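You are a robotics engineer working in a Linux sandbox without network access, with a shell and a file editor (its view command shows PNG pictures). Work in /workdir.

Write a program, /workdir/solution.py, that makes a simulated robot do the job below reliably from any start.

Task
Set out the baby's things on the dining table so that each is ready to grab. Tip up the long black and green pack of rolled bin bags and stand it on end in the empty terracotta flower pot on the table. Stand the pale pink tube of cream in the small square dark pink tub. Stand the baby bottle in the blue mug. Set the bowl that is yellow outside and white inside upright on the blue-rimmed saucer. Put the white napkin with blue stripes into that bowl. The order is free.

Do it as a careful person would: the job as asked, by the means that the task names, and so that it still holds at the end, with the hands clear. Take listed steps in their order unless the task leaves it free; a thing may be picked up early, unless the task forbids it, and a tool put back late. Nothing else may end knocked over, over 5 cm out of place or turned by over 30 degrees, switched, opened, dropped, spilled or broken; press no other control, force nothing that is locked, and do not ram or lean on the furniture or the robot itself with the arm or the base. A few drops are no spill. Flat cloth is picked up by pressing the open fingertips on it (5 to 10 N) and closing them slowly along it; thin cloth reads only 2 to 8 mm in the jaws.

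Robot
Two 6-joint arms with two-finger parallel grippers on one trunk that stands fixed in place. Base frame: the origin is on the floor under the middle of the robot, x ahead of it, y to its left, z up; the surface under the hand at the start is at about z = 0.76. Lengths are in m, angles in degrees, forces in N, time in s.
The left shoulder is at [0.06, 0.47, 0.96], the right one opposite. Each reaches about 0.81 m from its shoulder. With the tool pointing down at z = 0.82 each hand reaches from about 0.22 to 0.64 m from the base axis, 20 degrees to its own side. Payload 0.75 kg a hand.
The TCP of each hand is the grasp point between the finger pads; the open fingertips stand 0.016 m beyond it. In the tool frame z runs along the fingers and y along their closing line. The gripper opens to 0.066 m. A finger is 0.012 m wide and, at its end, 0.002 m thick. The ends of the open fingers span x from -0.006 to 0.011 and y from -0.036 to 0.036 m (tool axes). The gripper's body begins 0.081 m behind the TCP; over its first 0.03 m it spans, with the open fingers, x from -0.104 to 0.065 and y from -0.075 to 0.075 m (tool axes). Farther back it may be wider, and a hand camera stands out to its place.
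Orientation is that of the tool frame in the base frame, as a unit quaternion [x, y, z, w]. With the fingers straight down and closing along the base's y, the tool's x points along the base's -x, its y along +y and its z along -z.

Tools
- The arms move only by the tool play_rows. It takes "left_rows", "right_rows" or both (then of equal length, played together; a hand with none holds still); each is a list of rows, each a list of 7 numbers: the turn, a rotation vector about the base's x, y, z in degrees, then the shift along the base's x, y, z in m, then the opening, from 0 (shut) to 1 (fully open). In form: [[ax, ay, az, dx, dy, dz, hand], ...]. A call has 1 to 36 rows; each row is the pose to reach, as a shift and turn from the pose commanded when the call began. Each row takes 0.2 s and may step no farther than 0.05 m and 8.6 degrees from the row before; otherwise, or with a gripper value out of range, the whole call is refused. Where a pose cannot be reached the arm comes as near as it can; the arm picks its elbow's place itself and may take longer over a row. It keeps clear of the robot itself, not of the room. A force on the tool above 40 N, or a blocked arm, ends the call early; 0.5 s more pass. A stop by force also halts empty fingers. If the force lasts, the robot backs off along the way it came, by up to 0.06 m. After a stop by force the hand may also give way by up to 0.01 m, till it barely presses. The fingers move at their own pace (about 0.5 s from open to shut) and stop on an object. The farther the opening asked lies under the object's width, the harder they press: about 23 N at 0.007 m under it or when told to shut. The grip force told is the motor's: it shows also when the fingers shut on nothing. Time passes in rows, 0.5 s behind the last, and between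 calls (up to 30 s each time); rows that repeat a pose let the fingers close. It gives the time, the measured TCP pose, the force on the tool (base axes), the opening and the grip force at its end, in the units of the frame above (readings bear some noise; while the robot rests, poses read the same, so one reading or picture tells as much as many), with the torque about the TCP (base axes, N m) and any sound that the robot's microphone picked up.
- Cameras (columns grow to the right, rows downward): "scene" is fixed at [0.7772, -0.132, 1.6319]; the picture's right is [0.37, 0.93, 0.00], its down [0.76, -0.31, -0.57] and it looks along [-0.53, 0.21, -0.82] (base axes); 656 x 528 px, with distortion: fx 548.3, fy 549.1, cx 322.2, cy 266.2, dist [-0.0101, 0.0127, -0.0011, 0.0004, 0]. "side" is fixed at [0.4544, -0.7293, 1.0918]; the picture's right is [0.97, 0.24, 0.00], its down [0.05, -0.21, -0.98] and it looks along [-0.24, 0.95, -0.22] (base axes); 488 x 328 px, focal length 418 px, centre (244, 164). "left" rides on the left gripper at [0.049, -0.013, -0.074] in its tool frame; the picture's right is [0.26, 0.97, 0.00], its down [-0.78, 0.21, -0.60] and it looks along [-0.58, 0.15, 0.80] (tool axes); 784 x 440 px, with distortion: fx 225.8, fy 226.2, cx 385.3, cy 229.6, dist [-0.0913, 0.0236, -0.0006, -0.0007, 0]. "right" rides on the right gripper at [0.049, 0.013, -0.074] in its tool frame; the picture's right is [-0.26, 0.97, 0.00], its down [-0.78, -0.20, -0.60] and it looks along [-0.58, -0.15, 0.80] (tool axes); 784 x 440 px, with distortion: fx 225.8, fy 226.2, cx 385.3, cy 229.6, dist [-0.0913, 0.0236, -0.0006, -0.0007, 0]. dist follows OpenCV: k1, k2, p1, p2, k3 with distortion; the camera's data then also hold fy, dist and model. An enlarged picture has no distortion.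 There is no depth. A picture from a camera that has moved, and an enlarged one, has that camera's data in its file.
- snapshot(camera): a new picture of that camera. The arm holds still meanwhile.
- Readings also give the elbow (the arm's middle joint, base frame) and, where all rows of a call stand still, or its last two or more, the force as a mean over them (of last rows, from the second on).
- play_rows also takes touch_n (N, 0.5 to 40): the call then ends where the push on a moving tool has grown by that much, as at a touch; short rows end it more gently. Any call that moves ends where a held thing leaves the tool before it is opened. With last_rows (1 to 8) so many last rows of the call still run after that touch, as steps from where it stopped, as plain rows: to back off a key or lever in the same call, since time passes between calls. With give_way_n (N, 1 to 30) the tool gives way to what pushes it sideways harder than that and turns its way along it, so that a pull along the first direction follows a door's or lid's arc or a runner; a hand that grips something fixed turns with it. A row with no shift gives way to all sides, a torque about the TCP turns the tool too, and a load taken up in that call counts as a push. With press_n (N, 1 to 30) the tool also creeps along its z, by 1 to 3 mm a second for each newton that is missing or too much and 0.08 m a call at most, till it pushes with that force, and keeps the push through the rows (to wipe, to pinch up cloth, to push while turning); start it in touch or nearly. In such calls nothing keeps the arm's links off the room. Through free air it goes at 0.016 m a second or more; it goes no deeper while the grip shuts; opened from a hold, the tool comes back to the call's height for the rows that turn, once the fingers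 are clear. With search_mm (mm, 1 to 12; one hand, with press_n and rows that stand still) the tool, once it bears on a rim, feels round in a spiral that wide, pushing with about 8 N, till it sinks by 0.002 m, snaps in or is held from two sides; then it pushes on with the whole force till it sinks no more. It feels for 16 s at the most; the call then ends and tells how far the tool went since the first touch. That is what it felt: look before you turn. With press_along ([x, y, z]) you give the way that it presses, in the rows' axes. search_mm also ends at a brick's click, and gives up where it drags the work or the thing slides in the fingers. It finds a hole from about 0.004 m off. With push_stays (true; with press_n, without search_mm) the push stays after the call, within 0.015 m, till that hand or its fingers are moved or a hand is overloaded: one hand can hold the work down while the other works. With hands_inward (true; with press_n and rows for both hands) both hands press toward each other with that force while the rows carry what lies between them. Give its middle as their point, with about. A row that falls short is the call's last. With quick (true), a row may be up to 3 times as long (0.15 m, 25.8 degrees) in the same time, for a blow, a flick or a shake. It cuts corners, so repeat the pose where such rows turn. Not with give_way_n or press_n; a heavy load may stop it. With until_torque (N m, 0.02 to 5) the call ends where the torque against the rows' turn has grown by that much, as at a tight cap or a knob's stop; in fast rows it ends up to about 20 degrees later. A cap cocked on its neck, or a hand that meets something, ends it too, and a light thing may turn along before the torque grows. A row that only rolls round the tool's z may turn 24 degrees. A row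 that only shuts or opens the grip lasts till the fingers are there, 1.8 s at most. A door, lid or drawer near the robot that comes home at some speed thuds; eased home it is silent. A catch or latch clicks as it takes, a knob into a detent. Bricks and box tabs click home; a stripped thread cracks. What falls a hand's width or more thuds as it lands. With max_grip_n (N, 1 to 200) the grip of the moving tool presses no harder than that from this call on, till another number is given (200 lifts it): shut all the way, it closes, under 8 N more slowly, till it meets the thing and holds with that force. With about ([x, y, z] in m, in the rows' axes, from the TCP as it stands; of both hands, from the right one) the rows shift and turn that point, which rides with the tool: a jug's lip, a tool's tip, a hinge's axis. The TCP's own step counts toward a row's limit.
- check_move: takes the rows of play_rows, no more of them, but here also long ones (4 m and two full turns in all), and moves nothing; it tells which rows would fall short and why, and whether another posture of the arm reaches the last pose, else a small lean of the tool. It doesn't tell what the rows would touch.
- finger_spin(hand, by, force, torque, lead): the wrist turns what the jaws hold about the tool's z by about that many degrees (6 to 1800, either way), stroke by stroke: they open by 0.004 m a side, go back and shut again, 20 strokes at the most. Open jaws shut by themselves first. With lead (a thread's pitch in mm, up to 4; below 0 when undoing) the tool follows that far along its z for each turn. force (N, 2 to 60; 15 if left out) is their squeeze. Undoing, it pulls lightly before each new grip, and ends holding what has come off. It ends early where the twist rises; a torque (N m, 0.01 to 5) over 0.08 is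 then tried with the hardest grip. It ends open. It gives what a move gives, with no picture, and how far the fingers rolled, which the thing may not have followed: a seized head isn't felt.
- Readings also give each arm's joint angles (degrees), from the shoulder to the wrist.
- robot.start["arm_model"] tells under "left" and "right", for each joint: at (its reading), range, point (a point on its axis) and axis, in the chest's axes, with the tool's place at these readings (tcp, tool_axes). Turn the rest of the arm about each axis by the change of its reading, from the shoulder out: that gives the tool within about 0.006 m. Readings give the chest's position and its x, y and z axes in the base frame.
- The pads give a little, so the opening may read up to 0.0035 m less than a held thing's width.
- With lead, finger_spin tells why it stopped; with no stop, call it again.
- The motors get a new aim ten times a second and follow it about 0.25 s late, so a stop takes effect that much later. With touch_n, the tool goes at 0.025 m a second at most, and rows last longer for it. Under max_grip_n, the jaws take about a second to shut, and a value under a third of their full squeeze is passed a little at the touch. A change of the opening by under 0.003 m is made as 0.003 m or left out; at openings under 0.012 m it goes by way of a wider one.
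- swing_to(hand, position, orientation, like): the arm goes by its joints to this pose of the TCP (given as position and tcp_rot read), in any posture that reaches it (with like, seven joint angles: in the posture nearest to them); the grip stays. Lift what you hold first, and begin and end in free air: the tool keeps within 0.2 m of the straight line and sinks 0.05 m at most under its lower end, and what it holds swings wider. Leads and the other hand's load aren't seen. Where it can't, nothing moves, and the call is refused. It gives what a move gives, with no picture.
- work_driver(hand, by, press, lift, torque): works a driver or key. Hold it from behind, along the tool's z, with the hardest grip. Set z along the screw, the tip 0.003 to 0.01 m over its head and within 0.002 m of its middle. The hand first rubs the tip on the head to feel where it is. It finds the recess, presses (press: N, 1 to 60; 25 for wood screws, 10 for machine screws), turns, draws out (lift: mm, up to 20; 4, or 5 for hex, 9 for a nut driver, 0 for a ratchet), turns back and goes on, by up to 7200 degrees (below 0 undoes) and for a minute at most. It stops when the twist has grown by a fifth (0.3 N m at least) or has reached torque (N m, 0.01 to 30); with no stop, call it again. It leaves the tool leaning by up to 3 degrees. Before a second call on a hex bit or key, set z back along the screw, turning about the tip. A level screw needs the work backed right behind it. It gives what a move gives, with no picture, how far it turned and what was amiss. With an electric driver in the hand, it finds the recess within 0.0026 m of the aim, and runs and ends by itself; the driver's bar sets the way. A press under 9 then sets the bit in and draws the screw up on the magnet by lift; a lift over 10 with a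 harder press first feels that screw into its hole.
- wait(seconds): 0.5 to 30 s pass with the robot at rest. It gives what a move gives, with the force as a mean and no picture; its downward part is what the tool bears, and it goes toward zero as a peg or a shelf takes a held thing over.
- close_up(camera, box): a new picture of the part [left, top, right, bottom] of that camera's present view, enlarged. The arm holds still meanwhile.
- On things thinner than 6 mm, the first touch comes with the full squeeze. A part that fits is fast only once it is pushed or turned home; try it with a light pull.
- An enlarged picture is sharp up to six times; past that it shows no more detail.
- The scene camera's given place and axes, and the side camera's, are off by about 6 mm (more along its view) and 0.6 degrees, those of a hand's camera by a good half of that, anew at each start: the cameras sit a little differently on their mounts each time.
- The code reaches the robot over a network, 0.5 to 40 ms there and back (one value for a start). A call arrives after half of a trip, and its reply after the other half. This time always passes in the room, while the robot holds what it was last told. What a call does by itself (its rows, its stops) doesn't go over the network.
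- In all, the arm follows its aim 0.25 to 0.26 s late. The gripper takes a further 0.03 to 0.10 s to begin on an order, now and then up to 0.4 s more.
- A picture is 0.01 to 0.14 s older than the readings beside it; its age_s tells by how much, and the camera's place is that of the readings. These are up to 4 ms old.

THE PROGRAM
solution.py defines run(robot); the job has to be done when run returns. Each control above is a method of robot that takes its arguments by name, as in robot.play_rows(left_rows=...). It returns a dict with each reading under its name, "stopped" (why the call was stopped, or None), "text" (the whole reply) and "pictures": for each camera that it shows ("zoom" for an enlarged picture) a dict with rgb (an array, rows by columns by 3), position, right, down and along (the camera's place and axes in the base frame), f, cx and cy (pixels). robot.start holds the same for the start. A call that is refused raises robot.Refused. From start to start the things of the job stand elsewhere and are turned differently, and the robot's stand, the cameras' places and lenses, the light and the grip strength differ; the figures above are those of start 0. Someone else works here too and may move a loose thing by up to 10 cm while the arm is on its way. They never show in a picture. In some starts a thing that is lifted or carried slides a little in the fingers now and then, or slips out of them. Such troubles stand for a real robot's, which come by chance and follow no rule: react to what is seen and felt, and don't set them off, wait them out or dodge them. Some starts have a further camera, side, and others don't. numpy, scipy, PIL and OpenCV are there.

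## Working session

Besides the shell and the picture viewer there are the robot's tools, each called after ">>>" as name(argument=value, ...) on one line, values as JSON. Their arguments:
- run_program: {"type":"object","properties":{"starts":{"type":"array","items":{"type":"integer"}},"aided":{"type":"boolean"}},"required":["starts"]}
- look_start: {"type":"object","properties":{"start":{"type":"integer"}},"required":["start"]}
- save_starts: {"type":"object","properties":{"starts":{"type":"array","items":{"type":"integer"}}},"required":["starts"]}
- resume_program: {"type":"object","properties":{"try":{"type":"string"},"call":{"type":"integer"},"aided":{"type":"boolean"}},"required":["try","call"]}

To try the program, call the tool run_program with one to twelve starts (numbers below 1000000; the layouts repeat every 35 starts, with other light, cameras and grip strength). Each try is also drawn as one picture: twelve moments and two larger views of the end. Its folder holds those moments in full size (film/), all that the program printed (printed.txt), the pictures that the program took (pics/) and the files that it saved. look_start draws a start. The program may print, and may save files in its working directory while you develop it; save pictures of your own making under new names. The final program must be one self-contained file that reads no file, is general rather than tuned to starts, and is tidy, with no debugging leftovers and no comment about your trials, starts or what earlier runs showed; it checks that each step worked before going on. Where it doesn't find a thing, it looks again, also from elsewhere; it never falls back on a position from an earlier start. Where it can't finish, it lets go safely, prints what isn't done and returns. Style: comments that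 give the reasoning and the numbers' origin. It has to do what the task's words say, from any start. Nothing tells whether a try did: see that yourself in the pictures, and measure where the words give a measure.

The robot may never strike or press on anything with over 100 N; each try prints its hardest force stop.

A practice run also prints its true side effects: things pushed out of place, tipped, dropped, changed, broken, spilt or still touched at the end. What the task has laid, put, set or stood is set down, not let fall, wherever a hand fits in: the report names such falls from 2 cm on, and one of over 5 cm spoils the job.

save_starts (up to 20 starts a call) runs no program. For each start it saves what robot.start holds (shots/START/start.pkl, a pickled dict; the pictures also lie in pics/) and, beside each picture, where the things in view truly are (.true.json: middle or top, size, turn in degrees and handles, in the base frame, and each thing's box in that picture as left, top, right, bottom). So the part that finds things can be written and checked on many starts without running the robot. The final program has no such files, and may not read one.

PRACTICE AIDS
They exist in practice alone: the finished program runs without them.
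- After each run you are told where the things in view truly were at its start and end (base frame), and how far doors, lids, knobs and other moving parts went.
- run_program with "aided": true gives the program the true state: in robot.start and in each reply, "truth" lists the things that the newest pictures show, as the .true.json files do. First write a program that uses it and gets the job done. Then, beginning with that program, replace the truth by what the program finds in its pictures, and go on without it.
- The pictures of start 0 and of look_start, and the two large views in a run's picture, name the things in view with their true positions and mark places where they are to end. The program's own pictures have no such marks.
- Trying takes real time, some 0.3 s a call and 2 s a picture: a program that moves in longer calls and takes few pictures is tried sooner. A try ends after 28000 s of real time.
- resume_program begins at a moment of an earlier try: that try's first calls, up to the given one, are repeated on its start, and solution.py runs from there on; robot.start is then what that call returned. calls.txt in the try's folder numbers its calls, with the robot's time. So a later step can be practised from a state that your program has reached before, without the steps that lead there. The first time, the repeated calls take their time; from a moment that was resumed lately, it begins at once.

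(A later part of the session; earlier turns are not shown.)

>>> run_program(starts=[43,79,47,86,90,91,92,94,95,96,98,99], aided=true)

```text
start 43: the program ran to its end; ended at 328 s after 229 calls; force stops 0; side effects: none; picture: runs/025_start43/film.png
truly, at the start (base frame, m): roll of bin bags middle [0.245, 0.161, 0.786], turned 86.0 degrees; hand cream tube middle [0.266, -0.001, 0.815], turned 158.0 degrees; pink caddy top [0.366, 0.028, 0.764], turned 174.0 degrees; baby bottle middle [0.257, -0.167, 0.842], turned 3.0 degrees; tea mug top [0.398, -0.13, 0.765], turned -82.0 degrees; breakfast bowl middle [0.542, 0.012, 0.793], turned 111.0 degrees; saucer middle [0.27, 0.35, 0.769], turned -90.0 degrees; napkin middle [0.431, 0.421, 0.762], its own corners [[0.347, 0.47, 0.76], [0.347, 0.47, 0.761], [0.346, 0.469, 0.761], [0.347, 0.47, 0.761]], 28% lying open; flower pot middle [0.489, 0.208, 0.814], turned 147.0 degrees; sponge caddy middle [0.366, 0.028, 0.792], turned 174.0 degrees; tea mug middle [0.4, -0.144, 0.805], turned -82.0 degrees; tissue middle [0.375, 0.545, 0.837], its own corners [[0.286, 0.588, 0.828], [0.296, 0.481, 0.837], [0.464, 0.503, 0.828], [0.454, 0.608, 0.836]], 84% lying open; tissue box middle [0.375, 0.545, 0.794], turned -90.0 degrees; pompom toy middle [0.584, 0.441, 0.79]
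truly, at the end (base frame, m): roll of bin bags middle [0.512, 0.207, 0.861], turned -7.0 degrees; flower pot top [0.489, 0.208, 0.767], turned 147.0 degrees; hand cream tube middle [0.367, 0.027, 0.819], turned 160.0 degrees; pink caddy top [0.366, 0.028, 0.764], turned 174.0 degrees; baby bottle middle [0.398, -0.13, 0.854], turned -19.0 degrees; tea mug top [0.398, -0.13, 0.765], turned -82.0 degrees; breakfast bowl middle [0.271, 0.347, 0.8], turned -111.0 degrees; saucer middle [0.27, 0.35, 0.769], turned -90.0 degrees; napkin middle [0.264, 0.347, 0.797], its own corners [[0.251, 0.384, 0.79], [0.282, 0.369, 0.774], [0.184, 0.354, 0.852], [0.27, 0.401, 0.811]], 14% lying open; charm magnet middle [0.22, 0.694, 1.023], turned 0.0 degrees; tissue middle [0.375, 0.545, 0.837], its own corners [[0.286, 0.588, 0.828], [0.296, 0.481, 0.837], [0.464, 0.503, 0.828], [0.454, 0.608, 0.836]], 84% lying open; charm magnet middle [0.275, 0.694, 1.042], turned 0.0 degrees; tissue box middle [0.375, 0.545, 0.794], turned -90.0 degrees; charm magnet middle [0.34, 0.694, 1.023], turned 0.0 degrees; tea mug middle [0.4, -0.144, 0.805], turned -82.0 degrees; flower pot middle [0.489, 0.208, 0.814], turned 147.0 degrees
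Trouble: stopped in row 4 (left hand): the held thing left the tool; the commanded pose is now the measured one
All five things are set out.

start 79: the program ran to its end; ended at 276 s after 199 calls; force stops 0; side effects: none; picture: runs/025_start79/film.png
truly, at the start (base frame, m): roll of bin bags middle [0.279, 0.16, 0.786], turned -90.0 degrees; flower pot top [0.502, 0.204, 0.767], turned -67.0 degrees; hand cream tube middle [0.343, 0.108, 0.815], turned -178.0 degrees; pink caddy top [0.405, 0.007, 0.764], turned -70.0 degrees; baby bottle middle [0.329, -0.112, 0.842], turned 116.0 degrees; tea mug top [0.419, -0.149, 0.765], turned 91.0 degrees; breakfast bowl middle [0.553, -0.066, 0.793], turned -6.0 degrees; saucer middle [0.314, 0.356, 0.769], turned -89.0 degrees; napkin middle [0.481, 0.421, 0.762], its own corners [[0.397, 0.47, 0.76], [0.397, 0.47, 0.761], [0.396, 0.469, 0.761], [0.397, 0.47, 0.761]], 28% lying open; tea mug middle [0.419, -0.135, 0.805], turned 91.0 degrees; sponge caddy middle [0.405, 0.007, 0.792], turned -70.0 degrees; flower pot middle [0.502, 0.204, 0.814], turned -67.0 degrees
truly, at the end (base frame, m): roll of bin bags middle [0.516, 0.187, 0.861], turned -55.0 degrees; flower pot top [0.502, 0.204, 0.767], turned -67.0 degrees; hand cream tube middle [0.405, 0.009, 0.819], turned 160.0 degrees; pink caddy top [0.405, 0.007, 0.764], turned -70.0 degrees; baby bottle middle [0.419, -0.149, 0.854], turned 118.0 degrees; tea mug top [0.419, -0.149, 0.765], turned 91.0 degrees; breakfast bowl middle [0.315, 0.354, 0.8], turned -115.0 degrees; saucer middle [0.314, 0.356, 0.769], turned -89.0 degrees; napkin middle [0.32, 0.355, 0.794], its own corners [[0.309, 0.399, 0.792], [0.298, 0.379, 0.774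], [0.319, 0.393, 0.793], [0.301, 0.398, 0.794]], 13% lying open; charm magnet middle [0.27, 0.694, 1.023], turned 0.0 degrees; charm magnet middle [0.325, 0.694, 1.042], turned 0.0 degrees; tissue middle [0.425, 0.545, 0.837], its own corners [[0.336, 0.588, 0.828], [0.346, 0.481, 0.837], [0.514, 0.503, 0.828], [0.504, 0.608, 0.836]], 84% lying open; tea mug middle [0.419, -0.135, 0.805], turned 91.0 degrees; flower pot middle [0.502, 0.204, 0.814], turned -67.0 degrees; tissue box middle [0.425, 0.545, 0.794], turned -90.0 degrees; charm magnet middle [0.39, 0.694, 1.023], turned 0.0 degrees
All five things are set out.

start 47: the program ran to its end; ended at 278 s after 195 calls; force stops 0; side effects: none; picture: runs/025_start47/film.png
truly, at the start (base frame, m): roll of bin bags middle [0.279, 0.16, 0.786], turned -90.0 degrees; flower pot top [0.401, 0.15, 0.767], turned -4.0 degrees; hand cream tube middle [0.296, -0.04, 0.815], turned -24.0 degrees; pink caddy top [0.424, 0.025, 0.764], turned -83.0 degrees; baby bottle middle [0.287, -0.15, 0.842], turned -61.0 degrees; tea mug top [0.418, -0.142, 0.765], turned 154.0 degrees; breakfast bowl middle [0.591, 0.056, 0.793], turned -99.0 degrees; saucer middle [0.316, 0.385, 0.769], turned 4.0 degrees; napkin middle [0.481, 0.421, 0.762], its own corners [[0.397, 0.47, 0.76], [0.397, 0.47, 0.761], [0.396, 0.469, 0.761], [0.397, 0.47, 0.761]], 28% lying open; tea mug middle [0.405, -0.136, 0.805], turned 154.0 degrees; sponge caddy middle [0.424, 0.025, 0.792], turned -83.0 degrees; flower pot middle [0.401, 0.15, 0.814], turned -4.0 degrees
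truly, at the end (base frame, m): roll of bin bags middle [0.411, 0.17, 0.861], turned -111.0 degrees; hand cream tube middle [0.423, 0.025, 0.819], turned 28.0 degrees; baby bottle middle [0.418, -0.141, 0.854], turned -82.0 degrees; tea mug top [0.418, -0.142, 0.765], turned 154.0 degrees; breakfast bowl middle [0.317, 0.383, 0.8], turned 104.0 degrees; saucer middle [0.316, 0.385, 0.769], turned 4.0 degrees; napkin middle [0.319, 0.379, 0.793], its own corners [[0.301, 0.434, 0.805], [0.302, 0.41, 0.774], [0.286, 0.423, 0.799], [0.306, 0.44, 0.828]], 13% lying open; charm magnet middle [0.27, 0.694, 1.023], turned 0.0 degrees; flower pot middle [0.401, 0.15, 0.814], turned -4.0 degrees; charm magnet middle [0.325, 0.694, 1.042], turned 0.0 degrees; tea mug middle [0.405, -0.136, 0.805], turned 154.0 degrees; tissue middle [0.425, 0.545, 0.837], its own corners [[0.336, 0.588, 0.828], [0.346, 0.481, 0.837], [0.514, 0.503, 0.828], [0.504, 0.608, 0.836]], 84% lying open; charm magnet middle [0.39, 0.694, 1.023], turned 0.0 degrees; tissue box middle [0.425, 0.545, 0.794], turned -90.0 degrees
All five things are set out.

start 86: the program ran to its end; ended at 307 s after 222 calls; force stops 0; side effects: none; picture: runs/025_start86/film.png
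truly, at the start (base frame, m): roll of bin bags middle [0.349, 0.106, 0.786], turned 128.0 degrees; flower pot top [0.54, 0.133, 0.767], turned -161.0 degrees; hand cream tube middle [0.355, -0.13, 0.815], turned -87.0 degrees; pink caddy top [0.388, -0.053, 0.764], turned 87.0 degrees; baby bottle middle [0.292, -0.084, 0.842], turned -110.0 degrees; tea mug top [0.42, -0.15, 0.765], turned -90.0 degrees; breakfast bowl middle [0.581, -0.054, 0.793], turned 119.0 degrees; saucer middle [0.323, 0.347, 0.769], turned -88.0 degrees; napkin middle [0.481, 0.371, 0.762], its own corners [[0.397, 0.42, 0.76], [0.397, 0.42, 0.761], [0.396, 0.419, 0.761], [0.397, 0.42, 0.761]], 28% lying open; flower pot middle [0.54, 0.133, 0.814], turned -161.0 degrees; sponge caddy middle [0.388, -0.053, 0.792], turned 87.0 degrees; tea mug middle [0.42, -0.164, 0.805], turned -90.0 degrees; tissue middle [0.425, 0.495, 0.837], its own corners [[0.336, 0.538, 0.828], [0.346, 0.431, 0.837], [0.514, 0.453, 0.828], [0.504, 0.558, 0.836]], 84% lying open; tissue box middle [0.425, 0.495, 0.794], turned -90.0 degrees; pompom toy middle [0.634, 0.391, 0.79]
truly, at the end (base frame, m): roll of bin bags middle [0.534, 0.158, 0.86], turned 108.0 degrees; flower pot top [0.538, 0.134, 0.767], turned -164.0 degrees; hand cream tube middle [0.385, -0.052, 0.819], turned -152.0 degrees; pink caddy top [0.388, -0.053, 0.764], turned 87.0 degrees; baby bottle middle [0.42, -0.151, 0.854], turned -119.0 degrees; tea mug top [0.42, -0.15, 0.765], turned -90.0 degrees; breakfast bowl middle [0.322, 0.345, 0.8], turned -54.0 degrees; saucer middle [0.323, 0.347, 0.769], turned -88.0 degrees; napkin middle [0.331, 0.342, 0.795], its own corners [[0.29, 0.381, 0.795], [0.299, 0.391, 0.8], [0.303, 0.397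, 0.82], [0.32, 0.397, 0.818]], 12% lying open; charm magnet middle [0.27, 0.644, 1.023], turned 0.0 degrees; charm magnet middle [0.325, 0.644, 1.042], turned 0.0 degrees; tissue middle [0.425, 0.495, 0.837], its own corners [[0.336, 0.538, 0.828], [0.346, 0.431, 0.837], [0.514, 0.453, 0.828], [0.504, 0.558, 0.836]], 84% lying open; charm magnet middle [0.39, 0.644, 1.023], turned 0.0 degrees; tea mug middle [0.42, -0.164, 0.805], turned -90.0 degrees; tissue box middle [0.425, 0.495, 0.794], turned -90.0 degrees; charm magnet middle [0.47, 0.644, 1.017], turned 0.0 degrees
All five things are set out.

start 90: the program ran to its end; ended at 278 s after 210 calls; force stops 0; side effects: none; picture: runs/025_start90/film.png
truly, at the start (base frame, m): roll of bin bags middle [0.251, 0.124, 0.786], turned -91.0 degrees; flower pot top [0.427, 0.22, 0.767], turned -174.0 degrees; hand cream tube middle [0.253, -0.049, 0.815], turned 67.0 degrees; pink caddy top [0.359, 0.031, 0.764], turned -12.0 degrees; baby bottle middle [0.303, -0.154, 0.842], turned -118.0 degrees; tea mug top [0.449, -0.097, 0.765], turned 8.0 degrees; breakfast bowl middle [0.548, 0.061, 0.793], turned 14.0 degrees; saucer middle [0.26, 0.34, 0.769], turned -102.0 degrees; napkin middle [0.431, 0.421, 0.762], its own corners [[0.347, 0.47, 0.76], [0.347, 0.47, 0.761], [0.346, 0.469, 0.761], [0.347, 0.47, 0.761]], 28% lying open; tea mug middle [0.463, -0.095, 0.805], turned 8.0 degrees; sponge caddy middle [0.359, 0.031, 0.792], turned -12.0 degrees; flower pot middle [0.427, 0.22, 0.814], turned -174.0 degrees; tissue middle [0.375, 0.545, 0.837], its own corners [[0.286, 0.588, 0.828], [0.296, 0.481, 0.837], [0.465, 0.503, 0.828], [0.455, 0.608, 0.836]], 84% lying open;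 pompom toy middle [0.584, 0.441, 0.79]; tissue box middle [0.375, 0.545, 0.794], turned -90.0 degrees; charm magnet middle [0.42, 0.694, 1.017], turned 0.0 degrees
truly, at the end (base frame, m): roll of bin bags middle [0.438, 0.24, 0.861], turned -111.0 degrees; flower pot top [0.426, 0.221, 0.767], turned -177.0 degrees; hand cream tube middle [0.359, 0.031, 0.819], turned 86.0 degrees; baby bottle middle [0.446, -0.097, 0.854], turned -118.0 degrees; tea mug top [0.449, -0.097, 0.765], turned 8.0 degrees; breakfast bowl middle [0.258, 0.337, 0.8], turned 95.0 degrees; saucer middle [0.26, 0.34, 0.769], turned -102.0 degrees; napkin middle [0.257, 0.347, 0.791], its own corners [[0.285, 0.355, 0.774], [0.292, 0.365, 0.791], [0.298, 0.355, 0.792], [0.258, 0.379, 0.834]], 11% lying open; flower pot middle [0.426, 0.221, 0.814], turned -177.0 degrees; tissue middle [0.375, 0.545, 0.837], its own corners [[0.286, 0.588, 0.828], [0.296, 0.481, 0.837], [0.465, 0.503, 0.828], [0.455, 0.608, 0.836]], 84% lying open; charm magnet middle [0.22, 0.694, 1.023], turned 0.0 degrees; charm magnet middle [0.275, 0.694, 1.042], turned 0.0 degrees; tissue box middle [0.375, 0.545, 0.794], turned -90.0 degrees; charm magnet middle [0.34, 0.694, 1.023], turned 0.0 degrees; sponge caddy middle [0.359, 0.031, 0.792], turned -12.0 degrees; tea towel middle [0.238, 0.756, 1.124], its own corners [[0.139, 0.693, 1.121], [0.146, 0.693, 1.123], [0.144, 0.695, 1.123], [0.143, 0.706, 1.126]], 27% lying open
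All five things are set out.

start 91: the program ran to its end; ended at 354 s after 249 calls; force stops 0; side effects: none; picture: runs/025_start91/film.png
truly, at the start (base frame, m): roll of bin bags middle [0.229, 0.16, 0.786], turned -90.0 degrees; flower pot top [0.37, 0.197, 0.767], turned 80.0 degrees; hand cream tube middle [0.242, -0.003, 0.815], turned -162.0 degrees; pink caddy top [0.347, 0.052, 0.764], turned -32.0 degrees; baby bottle middle [0.282, -0.082, 0.842], turned -14.0 degrees; tea mug top [0.405, -0.111, 0.765], turned -82.0 degrees; breakfast bowl middle [0.538, 0.127, 0.793], turned 64.0 degrees; saucer middle [0.27, 0.35, 0.769], turned -90.0 degrees; napkin middle [0.431, 0.421, 0.762], its own corners [[0.347, 0.47, 0.76], [0.347, 0.47, 0.761], [0.346, 0.469, 0.761], [0.347, 0.47, 0.761]], 28% lying open; tea mug middle [0.407, -0.125, 0.805], turned -82.0 degrees; sponge caddy middle [0.347, 0.052, 0.792], turned -32.0 degrees; flower pot middle [0.37, 0.197, 0.814], turned 80.0 degrees; tissue middle [0.375, 0.545, 0.837], its own corners [[0.286, 0.588, 0.828], [0.296, 0.481, 0.837], [0.465, 0.503, 0.828], [0.455, 0.608, 0.836]], 84% lying open; tissue box middle [0.375, 0.545, 0.794], turned -90.0 degrees; charm magnet middle [0.275, 0.694, 1.042], turned 0.0 degrees; charm magnet middle [0.34, 0.694, 1.023], turned 0.0 degrees
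truly, at the end (base frame, m): roll of bin bags middle [0.388, 0.186, 0.861], turned -47.0 degrees; hand cream tube middle [0.345, 0.053, 0.819], turned -149.0 degrees; baby bottle middle [0.404, -0.112, 0.854], turned -22.0 degrees; tea mug top [0.405, -0.111, 0.765], turned -82.0 degrees; breakfast bowl middle [0.273, 0.351, 0.8], turned -9.0 degrees; saucer middle [0.27, 0.35, 0.769], turned -90.0 degrees; napkin middle [0.273, 0.352, 0.787], its own corners [[0.317, 0.365, 0.793], [0.294, 0.376, 0.779], [0.297, 0.395, 0.797], [0.288, 0.398, 0.805]], 9% lying open; flower pot middle [0.37, 0.197, 0.814], turned 80.0 degrees; charm magnet middle [0.22, 0.694, 1.023], turned 0.0 degrees; tissue middle [0.375, 0.545, 0.837], its own corners [[0.286, 0.588, 0.828], [0.296, 0.481, 0.837], [0.465, 0.503, 0.828], [0.455, 0.608, 0.836]], 84% lying open; charm magnet middle [0.275, 0.694, 1.042], turned 0.0 degrees; tissue box middle [0.375, 0.545, 0.794], turned -90.0 degrees; charm magnet middle [0.34, 0.694, 1.023], turned 0.0 degrees; tea mug middle [0.407, -0.125, 0.805], turned -82.0 degrees; sponge caddy middle [0.347, 0.052, 0.792], turned -32.0 degrees; tea towel middle [0.238, 0.756, 1.124], its own corners [[0.139, 0.693, 1.121], [0.146, 0.693, 1.123], [0.144, 0.695, 1.123], [0.143, 0.706, 1.126]], 27% lying open
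Trouble: stopped in row 13 (left hand): the held thing left the tool; the commanded pose is now the measured one
All five things are set out.

start 92: the program ran to its end; ended at 290 s after 200 calls; force stops 0; side effects: none; picture: runs/025_start92/film.png
truly, at the start (base frame, m): roll of bin bags middle [0.279, 0.11, 0.786], turned -90.0 degrees; flower pot top [0.453, 0.127, 0.767], turned 180.0 degrees; hand cream tube middle [0.33, -0.091, 0.815], turned 159.0 degrees; pink caddy top [0.368, -0.01, 0.764], turned -178.0 degrees; baby bottle middle [0.312, -0.16, 0.842], turned 156.0 degrees; tea mug top [0.457, -0.169, 0.765], turned 150.0 degrees; breakfast bowl middle [0.604, 0.065, 0.793], turned -6.0 degrees; saucer middle [0.32, 0.3, 0.769], turned -90.0 degrees; napkin middle [0.481, 0.371, 0.762], its own corners [[0.397, 0.42, 0.76], [0.397, 0.42, 0.761], [0.396, 0.419, 0.761], [0.397, 0.42, 0.761]], 28% lying open; sponge caddy middle [0.368, -0.01, 0.792], turned -178.0 degrees; flower pot middle [0.453, 0.127, 0.814], turned 180.0 degrees; tea mug middle [0.445, -0.162, 0.805], turned 150.0 degrees; tissue middle [0.425, 0.495, 0.837], its own corners [[0.336, 0.538, 0.828], [0.346, 0.431, 0.837], [0.514, 0.453, 0.828], [0.505, 0.558, 0.836]], 84% lying open; tissue box middle [0.425, 0.495, 0.794], turned -90.0 degrees; charm magnet middle [0.325, 0.644, 1.042], turned 0.0 degrees; charm magnet middle [0.39, 0.644, 1.023], turned 0.0 degrees
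truly, at the end (base frame, m): roll of bin bags middle [0.467, 0.131, 0.855], turned -162.0 degrees; flower pot top [0.453, 0.127, 0.767], turned -180.0 degrees; hand cream tube middle [0.37, -0.009, 0.819], turned -78.0 degrees; pink caddy top [0.368, -0.01, 0.764], turned -178.0 degrees; baby bottle middle [0.457, -0.169, 0.854], turned 146.0 degrees; tea mug top [0.457, -0.169, 0.765], turned 150.0 degrees; breakfast bowl middle [0.321, 0.3, 0.8], turned -97.0 degrees; saucer middle [0.32, 0.3, 0.769], turned -90.0 degrees; napkin middle [0.316, 0.294, 0.797], its own corners [[0.305, 0.296, 0.775], [0.34, 0.327, 0.774], [0.339, 0.317, 0.808], [0.322, 0.343, 0.813]], 13% lying open; charm magnet middle [0.27, 0.644, 1.023], turned 0.0 degrees; charm magnet middle [0.325, 0.644, 1.042], turned 0.0 degrees; tissue middle [0.425, 0.495, 0.837], its own corners [[0.336, 0.538, 0.828], [0.346, 0.431, 0.837], [0.514, 0.453, 0.828], [0.505, 0.558, 0.836]], 84% lying open; charm magnet middle [0.39, 0.644, 1.023], turned 0.0 degrees; tea towel middle [0.288, 0.706, 1.124], its own corners [[0.189, 0.643, 1.121], [0.196, 0.643, 1.123], [0.194, 0.645, 1.123], [0.193, 0.656, 1.126]], 27% lying open; tissue box middle [0.425, 0.495, 0.794], turned -90.0 degrees; tea mug middle [0.445, -0.162, 0.805], turned 150.0 degrees
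All five things are set out.

start 94: the program ran to its end; ended at 365 s after 237 calls; force stops 0; side effects: none; picture: runs/025_start94/film.png
truly, at the start (base frame, m): roll of bin bags middle [0.279, 0.11, 0.786], turned -90.0 degrees; flower pot top [0.385, 0.125, 0.767], turned -3.0 degrees; hand cream tube middle [0.306, -0.038, 0.815], turned 150.0 degrees; pink caddy top [0.402, -0.018, 0.764], turned 63.0 degrees; baby bottle middle [0.282, -0.135, 0.842], turned 19.0 degrees; tea mug top [0.484, -0.164, 0.765], turned 82.0 degrees; breakfast bowl middle [0.596, 0.062, 0.793], turned -116.0 degrees; saucer middle [0.32, 0.3, 0.769], turned -90.0 degrees; napkin middle [0.481, 0.371, 0.762], its own corners [[0.397, 0.42, 0.76], [0.397, 0.42, 0.761], [0.396, 0.419, 0.761], [0.397, 0.42, 0.761]], 28% lying open; sponge caddy middle [0.402, -0.018, 0.792], turned 63.0 degrees; flower pot middle [0.385, 0.125, 0.814], turned -3.0 degrees; tea mug middle [0.486, -0.15, 0.805], turned 82.0 degrees; tissue middle [0.425, 0.495, 0.837], its own corners [[0.336, 0.538, 0.828], [0.346, 0.431, 0.837], [0.514, 0.453, 0.828], [0.504, 0.558, 0.836]], 84% lying open; tissue box middle [0.425, 0.495, 0.794], turned -90.0 degrees
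truly, at the end (base frame, m): roll of bin bags middle [0.392, 0.124, 0.854], turned -137.0 degrees; flower pot top [0.381, 0.116, 0.767], turned -5.0 degrees; hand cream tube middle [0.399, -0.021, 0.819], turned 139.0 degrees; pink caddy top [0.402, -0.018, 0.764], turned 63.0 degrees; baby bottle middle [0.486, -0.164, 0.854], turned -7.0 degrees; tea mug top [0.484, -0.164, 0.765], turned 82.0 degrees; breakfast bowl middle [0.321, 0.299, 0.8], turned -148.0 degrees; saucer middle [0.32, 0.3, 0.769], turned -90.0 degrees; napkin middle [0.315, 0.299, 0.789], its own corners [[0.371, 0.282, 0.809], [0.33, 0.295, 0.774], [0.291, 0.297, 0.776], [0.328, 0.313, 0.782]], 12% lying open; charm magnet middle [0.27, 0.644, 1.023], turned 0.0 degrees; charm magnet middle [0.325, 0.644, 1.042], turned 0.0 degrees; tissue middle [0.425, 0.495, 0.837], its own corners [[0.336, 0.538, 0.828], [0.346, 0.431, 0.837], [0.514, 0.453, 0.828], [0.504, 0.558, 0.836]], 84% lying open; charm magnet middle [0.39, 0.644, 1.023], turned 0.0 degrees; flower pot middle [0.381, 0.116, 0.814], turned -5.0 degrees; tea towel middle [0.288, 0.706, 1.124], its own corners [[0.189, 0.643, 1.121], [0.196, 0.643, 1.123], [0.194, 0.645, 1.123], [0.193, 0.656, 1.126]], 27% lying open; tissue box middle [0.425, 0.495, 0.794], turned -90.0 degrees
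Trouble: stopped in row 20 (left hand): the held thing left the tool; the commanded pose is now the measured one
Trouble: stopped in row 21 (left hand): the held thing left the tool; the commanded pose is now the measured one
All five things are set out.

start 95: the program ran to its end; ended at 276 s after 206 calls; force stops 0; side effects: none; picture: runs/025_start95/film.png
truly, at the start (base frame, m): roll of bin bags middle [0.279, 0.11, 0.786], turned -90.0 degrees; flower pot top [0.52, 0.178, 0.767], turned -172.0 degrees; hand cream tube middle [0.283, -0.091, 0.815], turned 32.0 degrees; pink caddy top [0.395, 0.008, 0.764], turned 111.0 degrees; baby bottle middle [0.332, -0.192, 0.842], turned 161.0 degrees; tea mug top [0.507, -0.112, 0.765], turned -68.0 degrees; breakfast bowl middle [0.561, 0.023, 0.793], turned 175.0 degrees; saucer middle [0.314, 0.334, 0.769], turned -168.0 degrees; napkin middle [0.481, 0.371, 0.762], its own corners [[0.397, 0.42, 0.76], [0.397, 0.42, 0.761], [0.396, 0.419, 0.761], [0.397, 0.42, 0.761]], 28% lying open; sponge caddy middle [0.395, 0.008, 0.792], turned 111.0 degrees; tea mug middle [0.512, -0.125, 0.805], turned -68.0 degrees; flower pot middle [0.52, 0.178, 0.814], turned -172.0 degrees; tissue middle [0.425, 0.495, 0.837], its own corners [[0.336, 0.538, 0.828], [0.346, 0.431, 0.837], [0.514, 0.453, 0.828], [0.504, 0.558, 0.836]], 84% lying open; tissue box middle [0.425, 0.495, 0.794], turned -90.0 degrees
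truly, at the end (base frame, m): roll of bin bags middle [0.542, 0.171, 0.861], turned 160.0 degrees; flower pot top [0.521, 0.18, 0.767], turned -176.0 degrees; hand cream tube middle [0.396, 0.008, 0.819], turned 29.0 degrees; pink caddy top [0.395, 0.008, 0.764], turned 111.0 degrees; baby bottle middle [0.508, -0.112, 0.854], turned 151.0 degrees; tea mug top [0.507, -0.112, 0.765], turned -68.0 degrees; breakfast bowl middle [0.314, 0.334, 0.8], turned -41.0 degrees; saucer middle [0.314, 0.334, 0.769], turned -168.0 degrees; napkin middle [0.315, 0.335, 0.791], its own corners [[0.298, 0.345, 0.774], [0.311, 0.385, 0.813], [0.299, 0.392, 0.832], [0.283, 0.358, 0.836]], 13% lying open; charm magnet middle [0.27, 0.644, 1.023], turned 0.0 degrees; charm magnet middle [0.325, 0.644, 1.042], turned 0.0 degrees; tissue middle [0.425, 0.495, 0.837], its own corners [[0.336, 0.538, 0.828], [0.346, 0.431, 0.837], [0.514, 0.453, 0.828], [0.504, 0.558, 0.836]], 84% lying open; charm magnet middle [0.39, 0.644, 1.023], turned 0.0 degrees; tea towel middle [0.288, 0.706, 1.124], its own corners [[0.189, 0.643, 1.121], [0.196, 0.643, 1.123], [0.194, 0.645, 1.123], [0.193, 0.656, 1.126]], 27% lying open; tissue box middle [0.425, 0.495, 0.794], turned -90.0 degrees; charm magnet middle [0.47, 0.644, 1.017], turned 0.0 degrees
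All five things are set out.

start 96: the program ran to its end; ended at 344 s after 233 calls; force stops 0; side effects: none; picture: runs/025_start96/film.png
truly, at the start (base frame, m): roll of bin bags middle [0.277, 0.098, 0.786], turned -92.0 degrees; flower pot top [0.388, 0.122, 0.767], turned -8.0 degrees; hand cream tube middle [0.335, -0.142, 0.815], turned -1.0 degrees; pink caddy top [0.414, -0.041, 0.764], turned -175.0 degrees; baby bottle middle [0.306, -0.206, 0.842], turned 36.0 degrees; tea mug top [0.46, -0.207, 0.765], turned 97.0 degrees; breakfast bowl middle [0.547, -0.009, 0.793], turned 84.0 degrees; saucer middle [0.32, 0.3, 0.769], turned -90.0 degrees; napkin middle [0.481, 0.371, 0.762], its own corners [[0.397, 0.42, 0.76], [0.397, 0.42, 0.761], [0.396, 0.419, 0.761], [0.397, 0.42, 0.761]], 28% lying open; flower pot middle [0.388, 0.122, 0.814], turned -8.0 degrees; sponge caddy middle [0.414, -0.041, 0.792], turned -175.0 degrees; tea mug middle [0.458, -0.193, 0.805], turned 97.0 degrees; tissue middle [0.425, 0.495, 0.837], its own corners [[0.336, 0.538, 0.828], [0.346, 0.431, 0.837], [0.514, 0.453, 0.828], [0.504, 0.558, 0.836]], 84% lying open; tissue box middle [0.425, 0.495, 0.794], turned -90.0 degrees
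truly, at the end (base frame, m): roll of bin bags middle [0.397, 0.101, 0.861], turned -73.0 degrees; flower pot top [0.388, 0.122, 0.767], turned -8.0 degrees; hand cream tube middle [0.417, -0.038, 0.819], turned 95.0 degrees; pink caddy top [0.414, -0.041, 0.764], turned -175.0 degrees; baby bottle middle [0.46, -0.207, 0.854], turned 27.0 degrees; tea mug top [0.46, -0.207, 0.765], turned 97.0 degrees; breakfast bowl middle [0.322, 0.3, 0.8], turned -15.0 degrees; saucer middle [0.32, 0.3, 0.769], turned -90.0 degrees; napkin middle [0.326, 0.297, 0.791], its own corners [[0.337, 0.326, 0.774], [0.354, 0.325, 0.787], [0.313, 0.335, 0.783], [0.353, 0.35, 0.833]], 13% lying open; charm magnet middle [0.27, 0.644, 1.023], turned 0.0 degrees; charm magnet middle [0.325, 0.644, 1.042], turned 0.0 degrees; flower pot middle [0.388, 0.122, 0.814], turned -8.0 degrees; tissue middle [0.425, 0.495, 0.837], its own corners [[0.336, 0.538, 0.828], [0.346, 0.431, 0.837], [0.514, 0.453, 0.828], [0.504, 0.558, 0.836]], 84% lying open; charm magnet middle [0.39, 0.644, 1.023], turned 0.0 degrees; tea towel middle [0.288, 0.706, 1.124], its own corners [[0.189, 0.643, 1.121], [0.196, 0.643, 1.123], [0.194, 0.645, 1.123], [0.193, 0.656, 1.126]], 27% lying open; tissue box middle [0.425, 0.495, 0.794], turned -90.0 degrees
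Trouble: the napkin is not in the fingers
All five things are set out.

start 98: the program ran to its end; ended at 282 s after 203 calls; force stops 0; side effects: none; picture: runs/025_start98/film.png
truly, at the start (base frame, m): roll of bin bags middle [0.279, 0.11, 0.786], turned -90.0 degrees; flower pot top [0.393, 0.12, 0.767], turned -86.0 degrees; hand cream tube middle [0.285, -0.044, 0.815], turned -53.0 degrees; pink caddy top [0.415, -0.019, 0.764], turned -92.0 degrees; baby bottle middle [0.291, -0.168, 0.842], turned 23.0 degrees; tea mug top [0.393, -0.197, 0.765], turned 25.0 degrees; breakfast bowl middle [0.567, 0.054, 0.793], turned 139.0 degrees; saucer middle [0.323, 0.342, 0.769], turned 93.0 degrees; napkin middle [0.481, 0.371, 0.762], its own corners [[0.397, 0.42, 0.76], [0.397, 0.42, 0.761], [0.396, 0.419, 0.761], [0.397, 0.42, 0.761]], 28% lying open; sponge caddy middle [0.415, -0.019, 0.792], turned -92.0 degrees; tea mug middle [0.406, -0.191, 0.805], turned 25.0 degrees; flower pot middle [0.393, 0.12, 0.814], turned -86.0 degrees; tissue middle [0.425, 0.495, 0.837], its own corners [[0.336, 0.538, 0.828], [0.346, 0.431, 0.837], [0.514, 0.453, 0.828], [0.504, 0.558, 0.836]], 84% lying open
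truly, at the end (base frame, m): roll of bin bags middle [0.397, 0.098, 0.861], turned -82.0 degrees; flower pot top [0.393, 0.12, 0.767], turned -86.0 degrees; hand cream tube middle [0.415, -0.02, 0.819], turned -52.0 degrees; pink caddy top [0.415, -0.019, 0.764], turned -92.0 degrees; baby bottle middle [0.393, -0.197, 0.854], turned 4.0 degrees; tea mug top [0.393, -0.197, 0.765], turned 25.0 degrees; breakfast bowl middle [0.325, 0.339, 0.8], turned -4.0 degrees; saucer middle [0.323, 0.342, 0.769], turned 93.0 degrees; napkin middle [0.331, 0.342, 0.796], its own corners [[0.3, 0.351, 0.774], [0.33, 0.363, 0.774], [0.333, 0.394, 0.815], [0.305, 0.4, 0.843]], 14% lying open; charm magnet middle [0.27, 0.644, 1.023], turned 0.0 degrees; charm magnet middle [0.325, 0.644, 1.042], turned 0.0 degrees; tea mug middle [0.406, -0.191, 0.805], turned 25.0 degrees; tissue middle [0.425, 0.495, 0.837], its own corners [[0.336, 0.538, 0.828], [0.346, 0.431, 0.837], [0.514, 0.453, 0.828], [0.504, 0.558, 0.836]], 84% lying open; charm magnet middle [0.39, 0.644, 1.023], turned 0.0 degrees; flower pot middle [0.393, 0.12, 0.814], turned -86.0 degrees; tea towel middle [0.288, 0.706, 1.124], its own corners [[0.189, 0.643, 1.121], [0.196, 0.643, 1.123], [0.194, 0.645, 1.123], [0.193, 0.656, 1.126]], 27% lying open
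All five things are set out.

start 99: the program ran to its end; ended at 516 s after 416 calls; force stops 0; side effects: none; picture: runs/025_start99/film.png
truly, at the start (base frame, m): roll of bin bags middle [0.229, 0.16, 0.786], turned -90.0 degrees; flower pot top [0.351, 0.183, 0.767], turned 80.0 degrees; hand cream tube middle [0.25, -0.028, 0.815], turned 22.0 degrees; pink caddy top [0.347, 0.013, 0.764], turned 116.0 degrees; baby bottle middle [0.262, -0.146, 0.842], turned -87.0 degrees; tea mug top [0.517, -0.09, 0.765], turned -3.0 degrees; breakfast bowl middle [0.555, 0.112, 0.793], turned 84.0 degrees; saucer middle [0.27, 0.35, 0.769], turned -90.0 degrees; napkin middle [0.431, 0.421, 0.762], its own corners [[0.347, 0.47, 0.76], [0.347, 0.47, 0.761], [0.346, 0.469, 0.761], [0.347, 0.47, 0.761]], 28% lying open; sponge caddy middle [0.347, 0.013, 0.792], turned 116.0 degrees; tea mug middle [0.531, -0.091, 0.805], turned -3.0 degrees; flower pot middle [0.351, 0.183, 0.814], turned 80.0 degrees; tissue middle [0.375, 0.545, 0.837], its own corners [[0.286, 0.588, 0.828], [0.296, 0.481, 0.837], [0.465, 0.503, 0.828], [0.455, 0.608, 0.836]], 84% lying open; tissue box middle [0.375, 0.545, 0.794], turned -90.0 degrees; pompom toy middle [0.584, 0.441, 0.79]
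truly, at the end (base frame, m): roll of bin bags middle [0.36, 0.204, 0.861], turned -119.0 degrees; flower pot top [0.351, 0.183, 0.767], turned 80.0 degrees; hand cream tube middle [0.347, 0.013, 0.819], turned 25.0 degrees; pink caddy top [0.347, 0.013, 0.764], turned 116.0 degrees; baby bottle middle [0.517, -0.09, 0.854], turned -102.0 degrees; tea mug top [0.517, -0.09, 0.765], turned -3.0 degrees; breakfast bowl middle [0.27, 0.35, 0.8], turned 46.0 degrees; saucer middle [0.27, 0.35, 0.769], turned -90.0 degrees; napkin middle [0.268, 0.341, 0.791], its own corners [[0.27, 0.383, 0.791], [0.28, 0.384, 0.782], [0.242, 0.341, 0.776], [0.306, 0.353, 0.784]], 10% lying open; flower pot middle [0.351, 0.183, 0.814], turned 80.0 degrees; tissue middle [0.375, 0.545, 0.837], its own corners [[0.286, 0.588, 0.828], [0.296, 0.481, 0.837], [0.465, 0.503, 0.828], [0.455, 0.608, 0.836]], 84% lying open; charm magnet middle [0.22, 0.694, 1.023], turned 0.0 degrees; charm magnet middle [0.275, 0.694, 1.042], turned 0.0 degrees; tissue box middle [0.375, 0.545, 0.794], turned -90.0 degrees; charm magnet middle [0.34, 0.694, 1.023], turned 0.0 degrees; sponge caddy middle [0.347, 0.013, 0.792], turned 116.0 degrees
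Trying again: the pack would not line up with the pot
Trying again: the pack would not line up with the pot
Trying again: the pack would not line up with the pot
Trouble: the pack was put back, to be taken another way
Trouble: stopped in row 7 (left hand): the held thing left the tool; the commanded pose is now the measured one
All five things are set out.
```

```bash
cd /workdir && cat dev/L.py | head -30; grep -h MOUNT runs/025_*/log.txt | cut -c1-60 | paste - - ; grep -c REPLY runs/025_*/log.txt | tr '\n' ' '; grep -h "out of reach" runs/025_*/log.txt | cut -c1-200; grep -n "PLAN\|PRINT" runs/025_start99/log.txt | cut -c1-200
```

```text
#!/usr/bin/env python3
"""condensed log: L.py run [t0 t1] [-m]"""
import sys,re
a=[x for x in sys.argv[1:] if not x.startswith('-')]; t0,t1=(float(a[1]),float(a[2])) if len(a)>2 else (0,1e9)
for l in open(f'/workdir/runs/{a[0]}/log.txt'):
    l=l.rstrip()
    try: t=float(l.split()[0])
    except: print(l); continue
    if not t0<=t<=t1: continue
    if '  move' in l and '-m' not in sys.argv: continue
    if '-s' in sys.argv and (' look ' in l or ' width' in l or 'kept' in l or 'hand_over' in l): continue
    l=re.sub(r'np.float64|array','',l); l=re.sub(r'\s+',' ',l); l=re.sub(r'\[ ','[',l); l=re.sub(r'shift \[[^\]]*\]','',l)
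    if '-a' not in sys.argv:
        parts=l.split(' | ')
        if ' look ' in l: l=re.sub(r'hand by \[[^\]]*\]','',parts[0])+' '.join(' | '+re.sub(r' sup.*','',p) for p in parts[1:] if any(k in p.split()[0] for k in sys.argv[1:] +[x[2:] for x in sys.argv if x.startswith('--')]) or abs(max(map(float,re.findall(r'-?[\d.]+',re.search(r'\[(.*?)\]',p)[1])),key=abs))>5)+' '+' '.join(re.findall(r'sup \w+ [\d./]+',l) if '-u' in sys.argv else [])
    print(l[:260])
  8.0 #4 MOUNT 2 [-2.2  2.6  1.5] 0.97	 15.4 #7 MOUNT 2 [-1.2  0.1 -2.5] 0.95
  6.9 #3 MOUNT 2 [-4.7 -0.   1. ] 0.97	 14.4 #6 MOUNT 2 [ 5.5  5.5 -1.8] 0.89
  8.1 #4 MOUNT 2 [ 4.7 -4.9 -3.5] 0.98	 15.3 #7 MOUNT 2 [-3.4  1.6  2.2] 0.91
  6.7 #3 MOUNT 2 [-2.4 -0.5  6.1] 0.95	 14.3 #6 MOUNT 2 [-0.3  0.1  1.2] 0.96
  8.6 #4 MOUNT 2 [ 0.9  2.6 -0.2] 0.98	 15.9 #7 MOUNT 2 [ 0.9  2.  -3.3] 0.85
  8.1 #4 MOUNT 2 [ 1.  -1.3 -4.7] 0.98	 15.5 #7 MOUNT 2 [ 1.7  0.1 -3.6] 0.88
  6.7 #3 MOUNT 2 [ 1.3  0.3 -1.1] 0.98	 14.3 #6 MOUNT 2 [-0.7 -0.3  0.3] 0.97
  6.5 #3 MOUNT 2 [-2.4  4.8  0.5] 0.92	 14.0 #6 MOUNT 2 [-1.8  5.  -2.1] 0.96
  6.8 #3 MOUNT 2 [ 2.1  3.9 -3.6] 0.98	 14.0 #6 MOUNT 2 [ 0.1 -2.2  2.2] 0.94
  6.2 #3 MOUNT 2 [ 1.4 -2.4 -3.9] 0.92	 13.5 #6 MOUNT 2 [ 1.9 -0.2 -6.1] 0.90
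  7.7 #4 MOUNT 2 [-2.  -0.1 -3.4] 0.98	 15.2 #7 MOUNT 2 [-3.5 -3.2  2.3] 0.92
  8.2 #4 MOUNT 2 [ 2.5  0.9 -6.6] 0.97	 15.6 #7 MOUNT 2 [-2.6 -1.9  1.9] 0.92
runs/025_start43/log.txt:1 runs/025_start47/log.txt:0 runs/025_start79/log.txt:0 runs/025_start86/log.txt:0 runs/025_start90/log.txt:0 runs/025_start91/log.txt:1 runs/025_start92/log.txt:0 runs/025_start94/log.txt:2 runs/025_start95/log.txt:0 runs/025_start96/log.txt:0 runs/025_start98/log.txt:0 runs/025_start99/log.txt:1 9: 19.3 #12 PLAN tube left cost 4.3 (array([  -0.,   -0., -100.]), array([ 0.,  0., 92.]), array([   0.,    0., -100.]), np.float64(0.056))
35: 65.7 #52 PLAN bottle right cost 7.3 (array([ 12.9,  22.4, -96.6]), array([  0.,   0., 124.]), array([ 12.9,  22.4, -96.6]), np.float64(0.066))
62:117.0 #93 PLAN pack left cost 363.7 (array([ -8.7,  -0.5, -99.6]), array([  0.,   0., 143.]), array([-70.4,   6.2, -70.7]), np.float64(0.066))
69:148.0 #104 PLAN pack left cost 22.0 (array([ -8.7,  -0.5, -99.6]), array([  0.,   0., 133.]), array([-70.4,   6.2, -70.7]), np.float64(0.066))
112:218.4 #164 PRINT Trying again: the pack would not line up with the pot
148:256.5 #209 PRINT Trying again: the pack would not line up with the pot
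182:291.8 #251 PRINT Trying again: the pack would not line up with the pot
188:305.7 #257 PRINT Trouble: the pack was put back, to be taken another way
196:317.6 #268 PLAN bowl left cost 2.7 (array([  4.1, -27.2, -96.2]), array([-10.6,  60.1,  56. ]), array([  4.8, -27.1, -96.1]), np.float64(0.036))
209:344.1 #288 PRINT Trouble: stopped in row 7 (left hand): the held thing left the tool; the commanded pose is now the measured one
219:356.4 #299 PLAN pack left cost 4.2 (array([  2.2, -25.8, -96.6]), array([  0.,   0., 143.]), array([-70.7,   0. , -70.7]), np.float64(0.066))
248:414.1 #347 PLAN bowl left cost 2.5 (array([  8. , -29. , -95.4]), array([10.6, 60.1, 56. ]), array([  8.1, -29.2, -95.3]), np.float64(0.036))
293:515.0 #416 PRINT All five things are set out.
```

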